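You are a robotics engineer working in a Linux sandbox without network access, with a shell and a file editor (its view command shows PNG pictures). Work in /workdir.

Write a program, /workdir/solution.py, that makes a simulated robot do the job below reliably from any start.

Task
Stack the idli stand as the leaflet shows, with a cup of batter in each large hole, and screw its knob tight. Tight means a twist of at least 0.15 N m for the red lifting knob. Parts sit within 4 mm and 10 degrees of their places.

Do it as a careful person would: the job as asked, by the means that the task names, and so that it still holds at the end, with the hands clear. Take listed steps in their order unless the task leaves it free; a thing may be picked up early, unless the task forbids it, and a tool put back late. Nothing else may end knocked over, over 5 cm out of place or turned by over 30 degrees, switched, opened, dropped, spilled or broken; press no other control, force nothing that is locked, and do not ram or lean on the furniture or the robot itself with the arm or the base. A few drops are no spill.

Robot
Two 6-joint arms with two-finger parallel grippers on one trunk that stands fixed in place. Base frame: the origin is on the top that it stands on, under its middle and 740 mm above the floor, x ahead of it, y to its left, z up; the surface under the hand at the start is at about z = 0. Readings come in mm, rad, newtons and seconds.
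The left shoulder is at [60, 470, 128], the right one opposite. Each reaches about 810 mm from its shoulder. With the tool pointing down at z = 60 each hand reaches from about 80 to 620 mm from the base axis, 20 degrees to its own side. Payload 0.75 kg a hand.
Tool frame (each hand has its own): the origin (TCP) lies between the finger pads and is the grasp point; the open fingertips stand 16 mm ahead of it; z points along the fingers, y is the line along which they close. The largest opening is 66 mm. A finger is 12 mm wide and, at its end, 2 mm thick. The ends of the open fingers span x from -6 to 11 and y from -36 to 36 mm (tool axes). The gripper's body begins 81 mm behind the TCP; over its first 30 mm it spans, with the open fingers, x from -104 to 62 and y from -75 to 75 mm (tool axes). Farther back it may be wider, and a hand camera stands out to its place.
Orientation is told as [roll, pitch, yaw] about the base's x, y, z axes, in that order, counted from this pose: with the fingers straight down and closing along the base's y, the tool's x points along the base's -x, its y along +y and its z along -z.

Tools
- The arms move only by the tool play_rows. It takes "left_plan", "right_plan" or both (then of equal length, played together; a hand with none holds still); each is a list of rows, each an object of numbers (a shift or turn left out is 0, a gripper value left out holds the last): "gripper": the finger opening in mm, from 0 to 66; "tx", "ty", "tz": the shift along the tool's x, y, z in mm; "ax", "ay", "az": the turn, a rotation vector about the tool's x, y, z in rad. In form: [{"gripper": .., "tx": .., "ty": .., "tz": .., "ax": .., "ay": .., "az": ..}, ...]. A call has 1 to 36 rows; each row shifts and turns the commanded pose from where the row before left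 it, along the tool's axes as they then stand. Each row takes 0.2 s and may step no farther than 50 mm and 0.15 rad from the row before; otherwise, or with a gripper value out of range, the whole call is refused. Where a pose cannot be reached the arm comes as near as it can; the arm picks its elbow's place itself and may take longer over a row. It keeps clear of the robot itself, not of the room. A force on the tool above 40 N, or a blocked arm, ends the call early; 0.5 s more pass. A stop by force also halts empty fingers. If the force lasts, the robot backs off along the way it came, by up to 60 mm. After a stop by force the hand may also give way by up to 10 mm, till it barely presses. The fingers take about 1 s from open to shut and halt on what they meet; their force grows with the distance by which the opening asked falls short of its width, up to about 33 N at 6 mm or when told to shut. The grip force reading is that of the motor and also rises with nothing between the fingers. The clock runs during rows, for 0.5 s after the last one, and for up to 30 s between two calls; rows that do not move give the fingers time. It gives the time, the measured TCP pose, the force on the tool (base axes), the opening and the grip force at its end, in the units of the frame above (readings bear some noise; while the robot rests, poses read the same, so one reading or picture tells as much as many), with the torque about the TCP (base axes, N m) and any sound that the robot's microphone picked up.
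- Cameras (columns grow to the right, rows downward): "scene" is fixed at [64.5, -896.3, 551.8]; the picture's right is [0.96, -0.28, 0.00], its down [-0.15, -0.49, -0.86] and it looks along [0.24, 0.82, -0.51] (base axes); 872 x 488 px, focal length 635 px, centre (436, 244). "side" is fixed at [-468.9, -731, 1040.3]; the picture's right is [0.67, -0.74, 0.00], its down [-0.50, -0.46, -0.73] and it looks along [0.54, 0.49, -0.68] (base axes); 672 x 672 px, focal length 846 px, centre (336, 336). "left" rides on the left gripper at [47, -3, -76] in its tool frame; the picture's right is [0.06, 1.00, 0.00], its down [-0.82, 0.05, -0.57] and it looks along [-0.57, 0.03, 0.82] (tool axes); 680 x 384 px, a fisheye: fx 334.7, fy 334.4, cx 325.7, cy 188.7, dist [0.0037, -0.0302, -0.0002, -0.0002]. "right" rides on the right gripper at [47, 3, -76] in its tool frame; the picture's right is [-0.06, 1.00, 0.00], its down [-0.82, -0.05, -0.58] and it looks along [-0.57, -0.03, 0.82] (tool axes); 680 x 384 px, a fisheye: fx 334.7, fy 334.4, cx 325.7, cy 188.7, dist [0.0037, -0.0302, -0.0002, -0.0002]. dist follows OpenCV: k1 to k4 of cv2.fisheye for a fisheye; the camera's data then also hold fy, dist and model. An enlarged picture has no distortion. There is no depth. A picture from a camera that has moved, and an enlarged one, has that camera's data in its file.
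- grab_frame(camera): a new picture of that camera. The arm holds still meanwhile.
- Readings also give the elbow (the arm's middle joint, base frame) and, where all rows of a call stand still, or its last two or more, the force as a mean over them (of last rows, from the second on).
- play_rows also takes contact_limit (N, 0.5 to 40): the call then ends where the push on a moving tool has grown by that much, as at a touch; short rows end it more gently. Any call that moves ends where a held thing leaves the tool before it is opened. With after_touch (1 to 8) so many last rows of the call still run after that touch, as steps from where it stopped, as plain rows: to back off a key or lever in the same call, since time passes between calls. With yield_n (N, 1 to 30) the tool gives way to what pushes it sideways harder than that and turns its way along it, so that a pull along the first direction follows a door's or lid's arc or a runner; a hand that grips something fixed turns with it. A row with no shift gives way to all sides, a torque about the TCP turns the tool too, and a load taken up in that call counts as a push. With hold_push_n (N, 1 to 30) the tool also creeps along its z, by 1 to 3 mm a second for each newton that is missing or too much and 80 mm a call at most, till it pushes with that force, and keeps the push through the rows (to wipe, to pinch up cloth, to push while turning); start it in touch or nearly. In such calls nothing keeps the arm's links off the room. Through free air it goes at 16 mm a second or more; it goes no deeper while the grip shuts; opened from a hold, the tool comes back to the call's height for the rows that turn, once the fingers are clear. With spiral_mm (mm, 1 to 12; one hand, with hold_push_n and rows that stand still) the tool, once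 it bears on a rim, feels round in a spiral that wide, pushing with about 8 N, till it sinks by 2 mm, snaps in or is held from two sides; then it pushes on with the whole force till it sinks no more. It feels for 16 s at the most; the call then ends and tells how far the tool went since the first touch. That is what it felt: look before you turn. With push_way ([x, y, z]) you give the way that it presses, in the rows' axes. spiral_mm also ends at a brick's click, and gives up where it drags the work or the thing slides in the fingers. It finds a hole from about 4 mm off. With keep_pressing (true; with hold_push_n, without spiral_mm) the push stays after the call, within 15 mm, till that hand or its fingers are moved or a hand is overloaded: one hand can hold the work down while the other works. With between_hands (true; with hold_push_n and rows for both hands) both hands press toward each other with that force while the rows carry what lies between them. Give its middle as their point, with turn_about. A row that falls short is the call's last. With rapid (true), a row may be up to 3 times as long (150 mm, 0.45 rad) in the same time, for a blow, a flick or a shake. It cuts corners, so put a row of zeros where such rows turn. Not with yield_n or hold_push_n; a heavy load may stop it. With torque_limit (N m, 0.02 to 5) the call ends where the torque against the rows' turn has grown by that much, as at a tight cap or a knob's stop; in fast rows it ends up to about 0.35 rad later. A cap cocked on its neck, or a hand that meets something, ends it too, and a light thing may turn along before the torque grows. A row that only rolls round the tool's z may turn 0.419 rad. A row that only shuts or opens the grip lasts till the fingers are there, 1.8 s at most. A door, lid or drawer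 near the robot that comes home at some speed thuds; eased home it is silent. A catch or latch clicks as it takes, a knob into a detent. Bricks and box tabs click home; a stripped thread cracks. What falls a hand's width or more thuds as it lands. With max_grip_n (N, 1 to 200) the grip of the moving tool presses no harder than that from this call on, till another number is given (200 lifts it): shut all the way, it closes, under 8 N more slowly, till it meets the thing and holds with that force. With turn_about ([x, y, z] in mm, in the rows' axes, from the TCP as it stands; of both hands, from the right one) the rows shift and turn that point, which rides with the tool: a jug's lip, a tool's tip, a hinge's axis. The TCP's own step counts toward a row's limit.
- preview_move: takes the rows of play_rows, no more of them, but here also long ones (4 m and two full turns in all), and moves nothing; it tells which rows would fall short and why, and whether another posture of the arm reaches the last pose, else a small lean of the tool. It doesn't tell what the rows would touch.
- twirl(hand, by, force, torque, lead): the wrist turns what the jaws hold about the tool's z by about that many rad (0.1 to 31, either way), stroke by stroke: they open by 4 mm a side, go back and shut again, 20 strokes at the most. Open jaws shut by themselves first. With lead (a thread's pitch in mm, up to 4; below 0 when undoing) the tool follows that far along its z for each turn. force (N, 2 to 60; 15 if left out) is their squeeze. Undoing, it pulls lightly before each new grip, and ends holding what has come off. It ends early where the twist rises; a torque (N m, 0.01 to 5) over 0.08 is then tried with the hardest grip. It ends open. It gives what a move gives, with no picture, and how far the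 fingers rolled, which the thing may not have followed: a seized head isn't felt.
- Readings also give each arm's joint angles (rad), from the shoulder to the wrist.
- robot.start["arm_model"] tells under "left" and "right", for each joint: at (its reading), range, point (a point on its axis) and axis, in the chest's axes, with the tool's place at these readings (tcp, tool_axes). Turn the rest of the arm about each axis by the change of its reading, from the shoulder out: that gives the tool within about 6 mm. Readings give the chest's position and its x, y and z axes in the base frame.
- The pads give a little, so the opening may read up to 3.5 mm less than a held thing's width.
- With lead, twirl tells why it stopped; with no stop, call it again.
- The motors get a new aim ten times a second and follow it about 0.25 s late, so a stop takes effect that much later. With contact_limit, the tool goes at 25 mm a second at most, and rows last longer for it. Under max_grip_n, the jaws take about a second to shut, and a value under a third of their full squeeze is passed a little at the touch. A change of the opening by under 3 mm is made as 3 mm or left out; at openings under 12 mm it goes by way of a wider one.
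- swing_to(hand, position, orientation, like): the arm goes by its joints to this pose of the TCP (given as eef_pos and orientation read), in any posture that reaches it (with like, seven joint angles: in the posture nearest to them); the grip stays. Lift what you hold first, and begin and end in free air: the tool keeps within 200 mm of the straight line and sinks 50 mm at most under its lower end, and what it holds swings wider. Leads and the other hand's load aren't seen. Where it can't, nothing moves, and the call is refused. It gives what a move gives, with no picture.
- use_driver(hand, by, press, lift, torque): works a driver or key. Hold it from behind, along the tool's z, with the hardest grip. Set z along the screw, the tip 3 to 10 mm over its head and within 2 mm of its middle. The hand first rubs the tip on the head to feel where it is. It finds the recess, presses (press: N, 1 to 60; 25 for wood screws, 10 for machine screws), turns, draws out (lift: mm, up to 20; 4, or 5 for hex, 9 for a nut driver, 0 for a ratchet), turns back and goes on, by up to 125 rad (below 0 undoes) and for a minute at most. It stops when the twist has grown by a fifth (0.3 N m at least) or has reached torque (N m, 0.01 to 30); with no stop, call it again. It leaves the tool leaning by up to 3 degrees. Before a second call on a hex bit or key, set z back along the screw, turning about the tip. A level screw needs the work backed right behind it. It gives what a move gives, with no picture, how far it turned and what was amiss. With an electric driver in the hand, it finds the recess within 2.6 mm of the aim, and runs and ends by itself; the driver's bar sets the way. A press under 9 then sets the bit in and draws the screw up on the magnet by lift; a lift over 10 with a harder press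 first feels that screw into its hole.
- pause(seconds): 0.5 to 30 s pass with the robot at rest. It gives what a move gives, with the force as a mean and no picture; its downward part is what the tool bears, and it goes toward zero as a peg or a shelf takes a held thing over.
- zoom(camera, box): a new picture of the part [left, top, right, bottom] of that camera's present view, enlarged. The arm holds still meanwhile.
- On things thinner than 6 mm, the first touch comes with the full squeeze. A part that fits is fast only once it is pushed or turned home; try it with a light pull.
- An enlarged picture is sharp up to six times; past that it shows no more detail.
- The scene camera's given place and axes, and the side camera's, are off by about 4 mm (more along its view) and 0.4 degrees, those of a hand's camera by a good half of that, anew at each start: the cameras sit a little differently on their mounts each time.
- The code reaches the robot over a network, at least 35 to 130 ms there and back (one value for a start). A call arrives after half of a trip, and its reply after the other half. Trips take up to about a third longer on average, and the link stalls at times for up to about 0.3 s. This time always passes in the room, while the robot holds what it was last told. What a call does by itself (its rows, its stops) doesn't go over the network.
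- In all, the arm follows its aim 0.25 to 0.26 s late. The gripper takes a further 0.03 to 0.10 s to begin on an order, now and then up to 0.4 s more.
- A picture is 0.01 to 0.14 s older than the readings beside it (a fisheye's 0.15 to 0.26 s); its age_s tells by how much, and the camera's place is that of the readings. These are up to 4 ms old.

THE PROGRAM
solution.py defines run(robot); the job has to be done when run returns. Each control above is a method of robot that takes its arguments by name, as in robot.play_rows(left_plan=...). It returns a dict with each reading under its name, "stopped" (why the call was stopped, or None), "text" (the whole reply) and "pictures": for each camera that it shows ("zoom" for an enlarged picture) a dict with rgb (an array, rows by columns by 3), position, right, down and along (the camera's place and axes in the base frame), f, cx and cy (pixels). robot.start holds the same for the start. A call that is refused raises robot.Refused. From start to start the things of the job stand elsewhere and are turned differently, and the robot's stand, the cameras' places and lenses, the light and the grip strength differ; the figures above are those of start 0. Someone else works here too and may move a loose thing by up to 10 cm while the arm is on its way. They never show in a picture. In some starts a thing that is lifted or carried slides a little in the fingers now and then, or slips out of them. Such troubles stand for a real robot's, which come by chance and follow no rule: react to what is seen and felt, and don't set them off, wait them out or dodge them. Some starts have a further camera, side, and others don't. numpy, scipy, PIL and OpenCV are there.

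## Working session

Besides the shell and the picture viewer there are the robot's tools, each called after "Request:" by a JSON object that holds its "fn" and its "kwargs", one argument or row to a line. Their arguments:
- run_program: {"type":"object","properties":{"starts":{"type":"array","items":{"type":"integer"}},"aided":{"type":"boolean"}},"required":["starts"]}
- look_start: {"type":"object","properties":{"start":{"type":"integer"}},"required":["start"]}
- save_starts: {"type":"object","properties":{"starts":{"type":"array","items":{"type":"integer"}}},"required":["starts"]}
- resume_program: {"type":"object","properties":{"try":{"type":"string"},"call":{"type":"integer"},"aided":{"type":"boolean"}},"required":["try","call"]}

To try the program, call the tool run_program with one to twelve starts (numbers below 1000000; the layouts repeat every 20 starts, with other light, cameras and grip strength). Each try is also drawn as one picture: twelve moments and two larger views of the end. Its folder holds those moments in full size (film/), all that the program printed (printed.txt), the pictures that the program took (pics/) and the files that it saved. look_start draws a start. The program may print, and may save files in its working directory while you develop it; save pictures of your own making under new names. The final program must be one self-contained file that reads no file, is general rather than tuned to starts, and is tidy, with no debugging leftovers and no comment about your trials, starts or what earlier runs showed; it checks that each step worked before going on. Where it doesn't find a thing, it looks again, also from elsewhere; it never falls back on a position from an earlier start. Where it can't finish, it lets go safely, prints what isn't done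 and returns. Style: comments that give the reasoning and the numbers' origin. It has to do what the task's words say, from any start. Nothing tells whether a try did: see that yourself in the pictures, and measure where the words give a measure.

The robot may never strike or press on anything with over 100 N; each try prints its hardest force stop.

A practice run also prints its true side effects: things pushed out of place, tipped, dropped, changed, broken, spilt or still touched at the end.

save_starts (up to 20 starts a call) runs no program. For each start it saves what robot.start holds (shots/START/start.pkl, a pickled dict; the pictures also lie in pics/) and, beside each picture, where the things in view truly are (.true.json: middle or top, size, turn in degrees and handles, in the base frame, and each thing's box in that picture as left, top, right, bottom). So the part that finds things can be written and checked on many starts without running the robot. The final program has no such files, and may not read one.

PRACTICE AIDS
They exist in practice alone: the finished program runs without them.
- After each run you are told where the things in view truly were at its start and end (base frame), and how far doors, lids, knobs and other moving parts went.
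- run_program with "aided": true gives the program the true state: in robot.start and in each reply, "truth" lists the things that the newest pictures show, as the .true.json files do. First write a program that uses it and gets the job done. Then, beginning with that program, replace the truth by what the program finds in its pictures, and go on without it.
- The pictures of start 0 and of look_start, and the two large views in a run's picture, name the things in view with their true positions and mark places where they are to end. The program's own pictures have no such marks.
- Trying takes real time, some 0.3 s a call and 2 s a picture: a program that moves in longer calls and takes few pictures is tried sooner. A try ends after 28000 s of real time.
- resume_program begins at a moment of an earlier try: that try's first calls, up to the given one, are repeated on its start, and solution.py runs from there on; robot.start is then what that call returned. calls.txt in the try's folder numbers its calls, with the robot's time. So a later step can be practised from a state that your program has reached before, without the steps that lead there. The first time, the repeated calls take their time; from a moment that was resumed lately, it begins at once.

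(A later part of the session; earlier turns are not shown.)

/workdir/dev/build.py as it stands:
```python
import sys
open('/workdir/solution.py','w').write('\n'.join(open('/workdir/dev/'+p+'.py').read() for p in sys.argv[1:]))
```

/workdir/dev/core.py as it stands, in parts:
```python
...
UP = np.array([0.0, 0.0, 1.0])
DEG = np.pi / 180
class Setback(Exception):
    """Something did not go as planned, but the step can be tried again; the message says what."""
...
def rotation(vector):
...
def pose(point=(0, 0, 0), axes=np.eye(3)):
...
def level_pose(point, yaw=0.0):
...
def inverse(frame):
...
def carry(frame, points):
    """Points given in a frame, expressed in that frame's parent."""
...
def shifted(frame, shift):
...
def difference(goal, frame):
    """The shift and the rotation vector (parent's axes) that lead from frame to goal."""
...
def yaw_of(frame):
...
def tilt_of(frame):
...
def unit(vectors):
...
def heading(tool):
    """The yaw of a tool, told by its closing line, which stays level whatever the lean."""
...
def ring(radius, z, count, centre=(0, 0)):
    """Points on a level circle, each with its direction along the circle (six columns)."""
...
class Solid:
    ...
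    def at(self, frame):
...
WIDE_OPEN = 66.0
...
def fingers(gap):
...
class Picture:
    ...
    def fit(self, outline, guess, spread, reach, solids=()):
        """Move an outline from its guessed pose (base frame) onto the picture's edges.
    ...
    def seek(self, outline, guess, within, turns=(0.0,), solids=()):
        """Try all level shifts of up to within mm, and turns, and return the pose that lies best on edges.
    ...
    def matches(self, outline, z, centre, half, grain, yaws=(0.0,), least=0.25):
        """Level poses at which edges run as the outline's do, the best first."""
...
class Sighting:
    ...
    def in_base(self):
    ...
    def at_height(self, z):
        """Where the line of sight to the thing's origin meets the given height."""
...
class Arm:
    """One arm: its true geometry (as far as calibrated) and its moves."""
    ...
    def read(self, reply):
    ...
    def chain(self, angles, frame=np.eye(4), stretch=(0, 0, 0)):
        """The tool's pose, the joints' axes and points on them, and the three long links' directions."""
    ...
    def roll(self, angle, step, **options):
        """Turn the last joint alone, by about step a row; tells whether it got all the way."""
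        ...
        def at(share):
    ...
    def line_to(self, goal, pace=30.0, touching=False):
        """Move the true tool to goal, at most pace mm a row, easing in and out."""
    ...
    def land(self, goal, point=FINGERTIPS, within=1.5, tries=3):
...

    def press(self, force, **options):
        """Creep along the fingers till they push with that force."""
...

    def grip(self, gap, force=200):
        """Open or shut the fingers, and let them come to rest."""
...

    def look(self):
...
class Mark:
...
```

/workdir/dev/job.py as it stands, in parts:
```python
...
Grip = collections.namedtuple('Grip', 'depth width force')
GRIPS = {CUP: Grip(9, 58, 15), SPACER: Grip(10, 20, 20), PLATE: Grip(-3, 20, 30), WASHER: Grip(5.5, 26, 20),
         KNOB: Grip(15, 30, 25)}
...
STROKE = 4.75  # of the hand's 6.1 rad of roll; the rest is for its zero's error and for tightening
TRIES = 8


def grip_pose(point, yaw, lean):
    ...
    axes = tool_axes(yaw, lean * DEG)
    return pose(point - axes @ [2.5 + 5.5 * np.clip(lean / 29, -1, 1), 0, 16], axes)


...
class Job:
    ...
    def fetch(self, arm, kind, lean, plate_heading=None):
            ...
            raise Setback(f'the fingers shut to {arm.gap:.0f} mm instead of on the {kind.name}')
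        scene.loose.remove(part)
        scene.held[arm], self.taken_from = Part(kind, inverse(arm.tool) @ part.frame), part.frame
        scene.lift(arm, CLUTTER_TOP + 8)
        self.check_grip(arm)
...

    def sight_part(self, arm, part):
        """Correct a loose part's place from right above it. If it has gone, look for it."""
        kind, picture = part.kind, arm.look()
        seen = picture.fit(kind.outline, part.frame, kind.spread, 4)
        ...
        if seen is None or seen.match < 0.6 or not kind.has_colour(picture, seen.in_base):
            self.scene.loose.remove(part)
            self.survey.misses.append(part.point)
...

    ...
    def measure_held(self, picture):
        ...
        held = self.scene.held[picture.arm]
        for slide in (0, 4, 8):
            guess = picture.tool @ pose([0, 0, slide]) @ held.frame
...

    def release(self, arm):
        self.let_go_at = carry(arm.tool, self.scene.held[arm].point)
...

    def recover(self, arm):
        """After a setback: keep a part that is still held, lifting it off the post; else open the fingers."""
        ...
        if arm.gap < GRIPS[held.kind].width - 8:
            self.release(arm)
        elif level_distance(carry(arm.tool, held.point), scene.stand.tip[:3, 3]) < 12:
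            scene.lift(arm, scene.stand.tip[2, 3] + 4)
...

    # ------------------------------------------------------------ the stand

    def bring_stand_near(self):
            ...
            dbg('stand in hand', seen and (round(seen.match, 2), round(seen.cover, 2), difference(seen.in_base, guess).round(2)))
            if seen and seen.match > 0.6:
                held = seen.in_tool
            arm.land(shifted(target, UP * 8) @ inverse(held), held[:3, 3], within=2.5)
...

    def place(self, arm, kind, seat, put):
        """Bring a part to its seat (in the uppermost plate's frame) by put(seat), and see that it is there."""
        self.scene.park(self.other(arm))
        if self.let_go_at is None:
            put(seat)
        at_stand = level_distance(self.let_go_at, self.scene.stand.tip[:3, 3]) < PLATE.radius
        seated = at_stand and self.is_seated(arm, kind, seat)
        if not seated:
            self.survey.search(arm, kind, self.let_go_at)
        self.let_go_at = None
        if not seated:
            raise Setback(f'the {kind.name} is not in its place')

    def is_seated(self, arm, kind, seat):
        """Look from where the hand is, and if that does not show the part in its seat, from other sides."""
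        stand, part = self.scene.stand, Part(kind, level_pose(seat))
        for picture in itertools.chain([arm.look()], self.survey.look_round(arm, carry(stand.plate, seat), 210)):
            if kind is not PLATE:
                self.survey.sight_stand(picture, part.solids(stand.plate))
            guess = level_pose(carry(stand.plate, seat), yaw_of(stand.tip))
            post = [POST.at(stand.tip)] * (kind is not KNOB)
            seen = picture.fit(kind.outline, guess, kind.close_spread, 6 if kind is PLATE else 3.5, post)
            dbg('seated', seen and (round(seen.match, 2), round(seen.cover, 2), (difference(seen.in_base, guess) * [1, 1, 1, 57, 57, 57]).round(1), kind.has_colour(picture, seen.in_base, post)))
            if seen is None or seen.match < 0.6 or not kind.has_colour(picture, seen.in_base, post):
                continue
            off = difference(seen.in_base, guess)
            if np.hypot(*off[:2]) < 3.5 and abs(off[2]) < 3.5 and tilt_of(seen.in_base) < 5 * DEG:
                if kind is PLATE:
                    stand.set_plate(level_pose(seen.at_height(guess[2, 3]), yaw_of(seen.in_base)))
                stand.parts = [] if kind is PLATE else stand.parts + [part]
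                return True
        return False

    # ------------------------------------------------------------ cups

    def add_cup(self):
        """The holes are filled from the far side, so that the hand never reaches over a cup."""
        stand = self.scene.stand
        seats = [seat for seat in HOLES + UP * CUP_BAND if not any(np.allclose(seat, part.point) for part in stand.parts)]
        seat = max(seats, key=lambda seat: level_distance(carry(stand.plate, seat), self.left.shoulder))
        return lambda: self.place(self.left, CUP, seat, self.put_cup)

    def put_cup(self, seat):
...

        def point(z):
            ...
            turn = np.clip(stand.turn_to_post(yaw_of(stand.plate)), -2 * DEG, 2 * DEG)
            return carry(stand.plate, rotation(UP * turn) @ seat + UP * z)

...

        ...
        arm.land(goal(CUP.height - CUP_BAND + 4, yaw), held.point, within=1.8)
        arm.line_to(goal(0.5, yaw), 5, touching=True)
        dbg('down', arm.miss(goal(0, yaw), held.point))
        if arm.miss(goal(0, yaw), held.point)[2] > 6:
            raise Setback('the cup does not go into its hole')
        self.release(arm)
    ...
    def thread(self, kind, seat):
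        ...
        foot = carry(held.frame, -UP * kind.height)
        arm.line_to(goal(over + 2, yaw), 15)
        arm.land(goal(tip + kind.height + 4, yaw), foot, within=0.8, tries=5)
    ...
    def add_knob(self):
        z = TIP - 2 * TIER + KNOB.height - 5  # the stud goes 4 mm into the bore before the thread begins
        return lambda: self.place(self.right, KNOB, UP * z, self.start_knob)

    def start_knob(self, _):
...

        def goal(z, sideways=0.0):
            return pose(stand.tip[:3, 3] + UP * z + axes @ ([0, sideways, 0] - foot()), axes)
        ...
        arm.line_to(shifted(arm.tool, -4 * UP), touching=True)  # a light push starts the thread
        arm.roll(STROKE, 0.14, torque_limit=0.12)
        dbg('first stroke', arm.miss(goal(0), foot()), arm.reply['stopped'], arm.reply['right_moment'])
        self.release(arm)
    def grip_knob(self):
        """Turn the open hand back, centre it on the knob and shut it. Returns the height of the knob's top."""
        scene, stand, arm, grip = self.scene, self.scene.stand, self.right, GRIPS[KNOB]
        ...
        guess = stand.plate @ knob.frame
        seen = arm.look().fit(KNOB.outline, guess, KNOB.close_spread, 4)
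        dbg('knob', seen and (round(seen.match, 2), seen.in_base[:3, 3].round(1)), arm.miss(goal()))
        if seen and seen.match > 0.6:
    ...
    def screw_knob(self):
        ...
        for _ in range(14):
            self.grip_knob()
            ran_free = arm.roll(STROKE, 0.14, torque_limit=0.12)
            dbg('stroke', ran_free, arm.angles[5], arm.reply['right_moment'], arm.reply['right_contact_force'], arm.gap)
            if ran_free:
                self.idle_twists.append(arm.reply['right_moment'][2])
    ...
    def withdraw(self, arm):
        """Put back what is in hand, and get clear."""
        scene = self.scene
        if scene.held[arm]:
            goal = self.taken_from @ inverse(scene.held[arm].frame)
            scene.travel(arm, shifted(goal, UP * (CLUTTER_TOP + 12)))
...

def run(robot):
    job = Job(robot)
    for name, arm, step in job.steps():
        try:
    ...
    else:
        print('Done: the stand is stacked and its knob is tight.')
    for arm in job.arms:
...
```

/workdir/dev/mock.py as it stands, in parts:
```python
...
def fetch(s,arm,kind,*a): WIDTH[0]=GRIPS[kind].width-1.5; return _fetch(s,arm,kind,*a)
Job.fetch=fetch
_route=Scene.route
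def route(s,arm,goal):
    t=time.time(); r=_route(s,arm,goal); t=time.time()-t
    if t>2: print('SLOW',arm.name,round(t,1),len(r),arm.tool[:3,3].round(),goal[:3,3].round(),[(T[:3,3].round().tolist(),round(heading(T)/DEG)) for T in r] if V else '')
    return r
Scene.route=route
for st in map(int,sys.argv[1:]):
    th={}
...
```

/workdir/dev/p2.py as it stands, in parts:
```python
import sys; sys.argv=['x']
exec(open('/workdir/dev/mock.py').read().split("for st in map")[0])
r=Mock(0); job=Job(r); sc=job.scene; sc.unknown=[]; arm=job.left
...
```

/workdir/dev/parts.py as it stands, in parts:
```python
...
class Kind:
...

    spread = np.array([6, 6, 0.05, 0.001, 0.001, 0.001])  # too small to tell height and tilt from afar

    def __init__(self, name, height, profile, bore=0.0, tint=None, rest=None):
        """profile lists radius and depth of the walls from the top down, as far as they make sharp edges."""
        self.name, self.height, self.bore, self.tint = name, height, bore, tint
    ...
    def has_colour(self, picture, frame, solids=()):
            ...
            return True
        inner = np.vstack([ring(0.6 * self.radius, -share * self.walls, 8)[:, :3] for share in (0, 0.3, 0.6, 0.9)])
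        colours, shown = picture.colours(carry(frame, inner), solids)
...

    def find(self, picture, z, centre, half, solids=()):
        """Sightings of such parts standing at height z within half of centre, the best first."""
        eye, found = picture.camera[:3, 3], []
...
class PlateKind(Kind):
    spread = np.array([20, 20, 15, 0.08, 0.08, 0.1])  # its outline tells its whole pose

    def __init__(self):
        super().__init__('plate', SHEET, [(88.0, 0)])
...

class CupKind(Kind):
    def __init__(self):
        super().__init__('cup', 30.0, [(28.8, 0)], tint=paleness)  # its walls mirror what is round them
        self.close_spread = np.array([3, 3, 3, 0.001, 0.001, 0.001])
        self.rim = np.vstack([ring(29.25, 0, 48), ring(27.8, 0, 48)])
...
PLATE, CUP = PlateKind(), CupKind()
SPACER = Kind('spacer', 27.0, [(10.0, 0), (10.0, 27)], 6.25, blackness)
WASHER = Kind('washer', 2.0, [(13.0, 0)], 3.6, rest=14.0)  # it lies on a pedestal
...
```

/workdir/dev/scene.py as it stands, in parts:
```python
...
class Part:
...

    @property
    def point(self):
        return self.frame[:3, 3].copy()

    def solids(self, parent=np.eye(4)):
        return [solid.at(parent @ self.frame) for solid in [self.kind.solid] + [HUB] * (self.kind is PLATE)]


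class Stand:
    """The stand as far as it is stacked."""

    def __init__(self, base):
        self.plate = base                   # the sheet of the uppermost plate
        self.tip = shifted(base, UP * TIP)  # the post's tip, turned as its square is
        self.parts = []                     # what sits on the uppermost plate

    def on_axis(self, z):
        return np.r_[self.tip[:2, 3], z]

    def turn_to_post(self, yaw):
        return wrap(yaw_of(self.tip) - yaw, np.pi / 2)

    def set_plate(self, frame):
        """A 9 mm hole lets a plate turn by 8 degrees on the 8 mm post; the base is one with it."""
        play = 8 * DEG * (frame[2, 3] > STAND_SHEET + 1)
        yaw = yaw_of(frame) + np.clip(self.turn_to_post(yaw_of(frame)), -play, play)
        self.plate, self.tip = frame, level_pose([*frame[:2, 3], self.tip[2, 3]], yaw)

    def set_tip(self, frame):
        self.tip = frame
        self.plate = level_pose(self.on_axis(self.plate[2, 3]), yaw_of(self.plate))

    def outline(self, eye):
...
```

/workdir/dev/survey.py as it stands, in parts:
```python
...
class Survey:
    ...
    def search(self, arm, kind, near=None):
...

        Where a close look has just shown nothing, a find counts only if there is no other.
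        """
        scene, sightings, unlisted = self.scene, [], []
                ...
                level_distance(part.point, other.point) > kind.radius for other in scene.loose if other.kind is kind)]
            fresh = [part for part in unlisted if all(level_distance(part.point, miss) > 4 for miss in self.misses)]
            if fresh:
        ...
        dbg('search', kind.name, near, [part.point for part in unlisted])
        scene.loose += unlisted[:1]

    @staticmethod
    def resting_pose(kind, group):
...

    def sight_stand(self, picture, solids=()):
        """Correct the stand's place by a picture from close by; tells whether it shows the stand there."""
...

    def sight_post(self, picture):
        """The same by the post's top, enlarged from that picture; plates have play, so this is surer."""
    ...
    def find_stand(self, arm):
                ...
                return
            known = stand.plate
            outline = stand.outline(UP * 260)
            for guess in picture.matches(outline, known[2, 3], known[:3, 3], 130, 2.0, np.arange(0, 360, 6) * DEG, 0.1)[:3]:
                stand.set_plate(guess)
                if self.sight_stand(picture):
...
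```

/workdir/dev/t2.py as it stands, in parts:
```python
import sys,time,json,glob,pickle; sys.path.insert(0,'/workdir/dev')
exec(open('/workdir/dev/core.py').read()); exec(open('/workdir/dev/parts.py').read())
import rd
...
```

```bash
cd /workdir && cp -r dev /tmp/dev_before_ctx6 && python3 - <<'E'
def sub(path,pairs):
    s=open(path).read()
    for a,b in pairs:
        assert s.count(a)==1,(path,s.count(a),a)
        s=s.replace(a,b)
    open(path,'w').write(s)
def between(path,start,end,new):
    s=open(path).read(); a=s.index(start); b=s.index(end,a); open(path,'w').write(s[:a]+new+s[b:])

sub('dev/parts.py',[
("""  # too small to tell height and tilt from afar
""","""  # too small to tell height and tilt from afar
    close_reach, close_turns = 1.2, (0.0,)                # what a close fit seeks: mm, and turns
    least_match = 0.6                                     # true parts match over 0.65, empty places under 0.45
"""),
("ring(0.6 * self.radius, -share * self.walls, 8)[:, :3] for share in (0, 0.3, 0.6, 0.9)])",
 "ring((self.radius + self.bore) / 2, -share * self.walls, 8)[:, :3]\n                           for share in (0, 0.3, 0.6, 0.9)])"),
("""    def find(self, picture, z, centre, half, solids=()):
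""","""    def sight(self, picture, guess, solids=()):
        \"\"\"The part as seen from close by, if it is within about 5 mm of the guessed pose.\"\"\"
        guess = picture.seek(self.outline, guess, 5, self.close_turns, solids)
        seen = picture.fit(self.outline, guess, self.close_spread, self.close_reach, solids)
        dbg('  sight', self.name, seen and (round(seen.match, 2), round(seen.cover, 2), bool(self.has_colour(picture, seen.in_base, solids))))
        if seen and seen.match > self.least_match and self.has_colour(picture, seen.in_base, solids):
            return seen
        return None

    def find(self, picture, z, centre, half, solids=()):
"""),
("""  # its outline tells its whole pose
""","""  # its outline tells its whole pose
    close_reach, close_turns = 3.0, np.arange(-8, 9, 2) * DEG
"""),
("""class CupKind(Kind):
""","""class CupKind(Kind):
    close_reach, least_match = 0.8, 0.42  # often only one of the rim's two edges shows

"""),
("[(10.0, 0), (10.0, 27)], 6.25","[(9.8, 0), (9.8, 27)], 6.2"),
])

sub('dev/scene.py',[
("""    def set_plate(self, frame):
        \"\"\"A 9 mm hole lets a plate turn by 8 degrees on the 8 mm post; the base is one with it.\"\"\"
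        play = 8 * DEG * (frame[2, 3] > STAND_SHEET + 1)
        yaw = yaw_of(frame) + np.clip(self.turn_to_post(yaw_of(frame)), -play, play)
        self.plate, self.tip = frame, level_pose([*frame[:2, 3], self.tip[2, 3]], yaw)

    def set_tip(self, frame):
        self.tip = frame
        self.plate = level_pose(self.on_axis(self.plate[2, 3]), yaw_of(self.plate))
""","""    @property
    def has_play(self):
        \"\"\"The base is one with the post. A plate's 9 mm hole lets it turn by 8 degrees and tip by 3.2.\"\"\"
        return self.plate[2, 3] > STAND_SHEET + 1

    def tipped(self, parts):
        \"\"\"The uppermost plate's pose under these parts: it tips toward an uneven load.\"\"\"
        load = sum((np.cross(UP, part.point) for part in parts), np.zeros(3))
        tip = 3.2 * DEG * unit(load) * (self.has_play and np.linalg.norm(load) > 1)
        return level_pose(self.plate[:3, 3], yaw_of(self.plate)) @ pose(axes=rotation(tip))

    def set_plate(self, frame):
        self.plate = frame
        play = 8 * DEG * self.has_play
        yaw = yaw_of(frame) + np.clip(self.turn_to_post(yaw_of(frame)), -play, play)
        self.tip = level_pose([*frame[:2, 3], self.tip[2, 3]], yaw)

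    def set_tip(self, frame):
        self.tip = frame
        self.plate = pose(self.on_axis(self.plate[2, 3]), self.plate[:3, :3])
"""),
])

between('dev/survey.py',"    def sight_stand(self","    def sight_post(self",'''    def sight_stand(self, picture, newcomers=()):
        """Correct the stand's place by a picture from close by; tells whether it shows the stand there.

        A part in hand hides too much to tell a turn or a tilt from a shift; then only the shift is
        sought. newcomers are parts that were just put on.
        """
        stand = self.scene.stand
        load = [solid.at(picture.tool) for solid in self.scene.load(picture.arm)]
        guess, turns, turn, tilt = stand.plate, [0], 0.0005, 0.0005
        if not load:
            guess, turns, turn = stand.tipped([*stand.parts, *newcomers]), np.arange(-7, 8) * DEG, 0.03
            tilt = 0.015 if stand.has_play else 0.002
        solids = load + stand.solids([TIERS]) + [solid for part in newcomers for solid in part.solids(guess)]
        guess = picture.seek(stand.outline, guess, 4, turns, solids)
        seen = picture.fit(stand.outline, guess, [2, 2, 0.3, tilt, tilt, turn], 2, solids)
        dbg('stand', seen and (round(seen.match, 2), round(seen.cover, 2), (difference(seen.in_base, stand.plate) * [1, 1, 1, 57, 57, 57])[[0, 1, 3, 4, 5]].round(1)), round(stand.turn_to_post(yaw_of(stand.plate)) / DEG, 1))
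        if seen is None or seen.match < 0.5:
            return False
        stand.set_plate(pose(seen.at_height(stand.plate[2, 3]), seen.in_base[:3, :3]))
        return True

''')
sub('dev/survey.py',[
("""            known = stand.plate
            outline = stand.outline(UP * 260)
            for guess in picture.matches(outline, known[2, 3], known[:3, 3], 130, 2.0, np.arange(0, 360, 6) * DEG, 0.1)[:3]:
""","""            known = stand.plate
            yaws = yaw_of(known) + np.arange(-42, 43, 6) * DEG  # the holes repeat every 90 degrees
            for guess in picture.matches(stand.outline(UP * 260), known[2, 3], known[:3, 3], 130, 2.0, yaws, 0.1)[:3]:
"""),
("""        Where a close look has just shown nothing, a find counts only if there is no other.
        \"\"\"""","""        Where close looks have twice shown nothing, a find counts only if there is no other.
        Tells whether a part was found.
        \"\"\""""),
("if all(level_distance(part.point, miss) > 4 for miss in self.misses)]","if sum(level_distance(part.point, miss) < 5 for miss in self.misses) < 2]"),
("""        scene.loose += unlisted[:1]
""","""        scene.loose += unlisted[:1]
        return bool(unlisted)
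"""),
])

J='dev/job.py'
sub(J,[
("GRIPS = {CUP: Grip(9, 58, 15), SPACER: Grip(10, 20, 20), PLATE: Grip(-3, 20, 30), WASHER: Grip(5.5, 26, 20),",
 "GRIPS = {CUP: Grip(9, 58, 18), SPACER: Grip(10, 20, 20), PLATE: Grip(-3, 20, 30), WASHER: Grip(5.5, 26, 28),"),
("""    \"\"\"The tool pose (lean in degrees) that puts the fingers' lowest corner at point.\"\"\"""",
 """    \"\"\"The tool pose (lean in degrees) that puts the fingers' lowest corner at point; upright, the tool's axis.\"\"\""""),
("[2.5 + 5.5 * np.clip(lean / 29, -1, 1), 0, 16]","[np.interp(lean, (-29, 0, 29), (-3, 0, 8)), 0, 16]"),
("""        scene.loose.remove(part)
        scene.held[arm], self.taken_from""","""        scene.loose.remove(part)
        self.survey.misses += [part.point] * (2 if kind is WASHER else 0)  # its bare pedestal looks like it
        scene.held[arm], self.taken_from"""),
])
between(J,"        kind, picture = part.kind, arm.look()","            self.scene.loose.remove(part)",'''        kind = part.kind
        seen = kind.sight(arm.look(), part.frame)
        dbg(kind.name, 'seen', seen and difference(seen.in_base, part.frame)[:3].round(1))
        if seen is None:
''')
between(J,"        for slide in (0, 4, 8):","    def release(self",'''        for slide in (0, 6):
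            seen = held.kind.sight(picture, shifted(picture.tool @ held.frame, -UP * slide))
            dbg('held', slide, picture.arm.gap, seen and (difference(seen.in_base, picture.tool @ held.frame) * [1, 1, 1, 57, 57, 57]).round(1))
            if seen:
                held.frame = seen.in_tool
                return

''')
between(J,"    def recover(self","    # ------------------------------------------------------------ the stand",'''    def put_back(self, arm):
        """Set the part in hand down where it was taken from."""
        scene, held = self.scene, self.scene.held[arm]
        goal = self.taken_from @ inverse(held.frame)
        scene.travel(arm, shifted(goal, UP * (CLUTTER_TOP + 12)))
        arm.line_to(goal, 6, touching=True)
        self.release(arm)
        self.let_go_at = None
        scene.loose.append(Part(held.kind, self.taken_from))
        arm.line_to(shifted(arm.tool, UP * 30), 10)

    def recover(self, arm):
        """After a setback: keep a part that is still held, lifting it off the stand; else open the fingers."""
        scene, held = self.scene, self.scene.held[arm]
        if held is None:
            arm.grip(WIDE_OPEN)
            return
        arm.grip(0, GRIPS[held.kind].force)
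        point = carry(arm.tool, held.point)
        off_post = level_distance(point, scene.stand.tip[:3, 3])
        if arm.gap < GRIPS[held.kind].width - 8:
            self.release(arm)
        elif off_post < 12:
            scene.lift(arm, scene.stand.tip[2, 3] + 4)
        elif held.kind is CUP and off_post < PLATE.radius and point[2] < scene.stand.plate[2, 3] + CUP.height + 2:
            # A cup that has met the plate may be cocked in the fingers; the tray sets it upright.
            scene.lift(arm, scene.stand.plate[2, 3] + CUP_BAND + 2)
            self.put_back(arm)

''')
between(J,"    def place(self","    # ------------------------------------------------------------ cups",'''    def place(self, arm, kind, seat, put):
        """Bring a part to its seat (in the uppermost plate's frame) by put(seat), and see that it is there."""
        self.scene.park(self.other(arm))
        if self.let_go_at is None:
            put(seat)
        at_stand = level_distance(self.let_go_at, self.scene.stand.tip[:3, 3]) < PLATE.radius
        seated, astray = self.inspect(arm, kind, seat) if at_stand else (False, None)
        if seated:
            self.let_go_at = None
            return
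        # No part is spare: until this one turns up, the next try only looks again.
        if astray and kind is CUP:
            self.scene.loose.append(astray)
            self.let_go_at = None
        elif self.survey.search(arm, kind, self.let_go_at):
            self.let_go_at = None
        raise Setback(f'the {kind.name} is not in its place')

    def inspect(self, arm, kind, seat):
        """Look from where the hand is, and if that does not show the part in its seat, from other sides.

        Tells whether it is seated and, if it was only seen a little beside or above its seat, where.
        """
        stand, part, astray = self.scene.stand, Part(kind, level_pose(seat)), None
        for picture in itertools.chain([arm.look()], self.survey.look_round(arm, carry(stand.plate, seat), 210)):
            if kind is not PLATE:
                self.survey.sight_stand(picture, [part])
            guess = pose(carry(stand.plate, seat), (stand.tip if kind is PLATE else stand.plate)[:3, :3])
            seen = kind.sight(picture, guess, [POST.at(stand.tip)] * (kind is not KNOB))
            dbg('seated', seen and (difference(seen.in_base, guess) * [1, 1, 1, 57, 57, 57]).round(1), seen and round(level_distance(seen.at_height(guess[2, 3]), guess[:3, 3]), 1))
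            if seen is None:
                continue
            # Heights come from apparent sizes, so they are less sure than places.
            point, high = seen.at_height(guess[2, 3]), seen.in_base[2, 3] - guess[2, 3]
            if level_distance(point, guess[:3, 3]) < 3 and -6 < high < 4 and tilt_of(seen.in_base) < 7 * DEG:
                if kind is PLATE:
                    stand.set_plate(level_pose(point, yaw_of(seen.in_base)))
                stand.parts = [] if kind is PLATE else stand.parts + [part]
                return True, None
            astray = Part(kind, level_pose(seen.in_base[:3, 3]))
        return False, astray

''')
sub(J,[
("return carry(stand.plate, rotation(UP * turn) @ seat + UP * z)","return carry(stand.plate, rotation(UP * turn) @ seat) + UP * z"),
("""        arm.line_to(goal(0.5, yaw), 5, touching=True)
        dbg('down', arm.miss(goal(0, yaw), held.point))
        if arm.miss(goal(0, yaw), held.point)[2] > 6:
""","""        # Its tapered foot centres it over the last 4 mm; led all the way, it could cock in the fingers.
        arm.line_to(goal(3.5, yaw), 5, touching=True)
        dbg('down', arm.miss(goal(0, yaw), held.point))
        if arm.miss(goal(0, yaw), held.point)[2] > 11:  # caught on the sheet, it stays 17 mm high
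"""),
])
between(J,"        arm.line_to(goal(over + 2, yaw), 15)","        self.release(arm)\n        scene.travel(arm, backed_off(goal(over, yaw), 40))",'''        # The soft arm pushes with 1 N for each mm that it lags; from about 6 N the thin washer flips.
        patience = 3.5 if kind is WASHER else 6.0

        def gets_past(level):
            """Lower the part in small steps, till it is past a level or lags behind."""
            for below in np.arange(patience - 0.5, 12, 1.5):
                tool = goal(level + kind.height - below, yaw)
                arm.line_to(tool, 2.5, touching=True)
                lag = arm.miss(tool, foot)[2]
                dbg('stage', level, below, arm.miss(tool, foot))
                if below - lag > 4 or lag > patience:
                    return below - lag > 4

        # The joints stop by chance within about 1 mm, which is all the play: so try more than once.
        for _ in range(4):
            arm.line_to(goal(over + 2, yaw), 15)
            arm.land(goal(tip + kind.height + 4, yaw), foot, within=0.8, tries=5)
            dbg('over', arm.miss(goal(tip + kind.height + 4, yaw), foot), np.degrees(heading(arm.tool)))
            if gets_past(tip) and (kind is WASHER or gets_past(tip - TIP + SHOULDER)):
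                break
            scene.lift(arm, tip + 2)
        else:
            raise Setback(f'the {kind.name} does not get onto the post')
        arm.line_to(goal(lowest, yaw), 6, touching=True)
        dbg('home', arm.miss(goal(lowest, yaw), foot))
        if arm.miss(goal(lowest, yaw), foot)[2] > 7:
            raise Setback(f'the {kind.name} does not slide down the post')
''')
between(J,"        def goal(z, sideways=0.0):","        arm.roll(STROKE, 0.14, torque_limit=0.12)\n        dbg('first",'''        def goal(z, offset=(0, 0)):
            return pose(stand.tip[:3, 3] + UP * z + axes @ ([*offset, 0] - foot()), axes)

        def touch(offset):
            """Where the knob's foot comes to rest under about 8 N, counted from the post's tip."""
            arm.line_to(goal(10, offset), 10)
            arm.land(goal(4, offset), foot(), within=1.0, tries=4)
            arm.line_to(goal(-9, offset), 2.5, touching=True)
            self.check_grip(arm)
            dbg('touch', np.round(offset, 1), arm.miss(goal(0), foot()), arm.reply['right_contact_force'])
            return arm.miss(goal(0), foot())

        self.approach(arm, lambda: backed_off(goal(10), 20), self.survey.sight_post)
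        # The bore is hidden. A touch beside it tells the height at which the knob merely rests on
        # the stud; within 1.3 mm of the bore's middle it sinks 3 to 4 mm lower.
        heights = [touch((0, 5))[2]]
        for offset in [(0, 0), (0, 0), *ring(1.5, 0, 6)[:, :2]]:
            miss = touch(offset)
            if np.median(heights) - miss[2] > 2.3 and np.hypot(*miss[:2]) < 4.5:
                break
            heights.append(miss[2])
        else:
            raise Setback('the knob does not go onto the stud')
        # The push that is left helps the thread to catch.
''')
sub(J,[
("""        seen = arm.look().fit(KNOB.outline, guess, KNOB.close_spread, 4)
""","""        seen = KNOB.sight(arm.look(), guess)
"""),
("""        if seen and seen.match > 0.6:
            stand.set_tip(""","""        if seen:
            stand.set_tip("""),
(" and shut it. Returns the height of the knob's top."," and shut it."),
("""            self.grip_knob()
            ran_free""","""            self.grip_knob()
            if self.scene.stand.parts[-1].point[2] > KNOB_SET_ON - 1.5:  # the thread may not have caught yet
                arm.line_to(shifted(arm.tool, -3 * UP), touching=True)
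            ran_free"""),
("""        z = TIP - 2 * TIER + KNOB.height - 5  # the stud goes 4 mm into the bore before the thread begins
        return lambda: self.place(self.right, KNOB, UP * z, self.start_knob)""",
"""        return lambda: self.place(self.right, KNOB, UP * KNOB_SET_ON, self.start_knob)"""),
("TRIES = 8\n","KNOB_SET_ON = TIP - 2 * TIER + KNOB.height - 5  # over the top plate, after a first turn on the stud\nTRIES = 8\n"),
])
between(J,"        scene = self.scene\n        if scene.held[arm]:\n            goal = self.taken_from","\n\ndef run(robot):",'''        if self.scene.held[arm]:
            self.put_back(arm)
        self.scene.park(arm)
''')
between('dev/core.py',"    def press(self","    def grip(self","")
m=open('dev/mock.py').read()
m=m.replace("Job.fetch=fetch\n","""Job.fetch=fetch
_miss=Arm.miss; TOUCH=[0]
def miss(s,*a):
    m=_miss(s,*a)
    if sys._getframe(1).f_code.co_name=='touch': m[2]=0 if np.hypot(*m[:2])>1.3 else -3.5
    return m
Arm.miss=miss
""")
open('dev/mock.py','w').write(m)
E
(timeout 550 python3 dev/mock.py 0 2 4 6 8 10 12 14 16 18 > /tmp/mockA.txt 2>&1 & timeout 550 python3 dev/mock.py 1 3 5 7 9 11 13 15 17 19 > /tmp/mockB.txt 2>&1; wait); cat /tmp/mockA.txt /tmp/mockB.txt | tr '\n' ' ' | sed 's/== /\n/g; s/Done: the stand is stacked and its knob is tight./OK/g; s/\[[^]]*\]//g; s/  */ /g' | cut -c1-250
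```

```text
start 0 SLOW left 5.9 3 SLOW left 4.2 4 OK calls 416 pics 91 clock 1115 cpu 38 
start 2 SLOW left 6.1 3 SLOW left 5.5 4 OK calls 413 pics 91 clock 1119 cpu 40 
start 4 SLOW left 4.9 4 SLOW left 4.8 3 OK calls 414 pics 91 clock 1104 cpu 37 
start 6 SLOW left 6.2 3 SLOW left 6.5 3 OK calls 414 pics 91 clock 1113 cpu 40 
start 8 SLOW left 5.4 3 SLOW left 3.1 4 OK calls 419 pics 91 clock 1125 cpu 36 
start 10 SLOW left 3.8 4 SLOW left 5.3 3 SLOW left 2.5 3 OK calls 413 pics 91 clock 1113 cpu 36 
start 12 SLOW left 6.4 3 SLOW left 8.5 3 OK calls 415 pics 91 clock 1114 cpu 42 
start 14 SLOW left 5.1 3 SLOW left 7.1 3 OK calls 420 pics 91 clock 1131 cpu 39 
start 16 SLOW left 4.7 3 SLOW left 4.1 3 OK calls 417 pics 91 clock 1126 cpu 37 
start 18 SLOW left 6.1 3 SLOW left 8.4 3 OK calls 415 pics 91 clock 1127 cpu 43 
start 1 SLOW left 5.7 3 SLOW left 3.5 4 OK calls 416 pics 91 clock 1114 cpu 37 
start 3 SLOW left 5.9 3 SLOW left 7.6 3 OK calls 414 pics 91 clock 1113 cpu 41 
start 5 SLOW left 6.1 3 SLOW left 5.3 3 OK calls 416 pics 91 clock 1113 cpu 39 
start 7 SLOW left 3.5 4 SLOW left 5.6 3 OK calls 414 pics 91 clock 1103 cpu 36 
start 9 SLOW left 5.7 3 SLOW left 5.1 4 OK calls 417 pics 91 clock 1115 cpu 38 
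start 11 SLOW left 5.2 3 SLOW left 5.0 3 OK calls 413 pics 91 clock 1105 cpu 37 
start 13 SLOW left 2.3 3 SLOW left 2.7 3 OK calls 420 pics 91 clock 1130 cpu 33 
start 15 SLOW left 5.7 3 SLOW left 7.1 3 OK calls 413 pics 91 clock 1114 cpu 40 
start 17 SLOW left 3.5 4 SLOW left 5.3 3 OK calls 412 pics 91 clock 1099 cpu 37 
start 19 SLOW left 8.2 4 SLOW left 3.7 4 OK calls 414 pics 91 clock 1102 cpu 40 
```

```bash
cd /workdir && python3 dev/build.py core parts scene survey job log && python3 -c "import ast;ast.parse(open('solution.py').read())"
```

```text
(no output)
```

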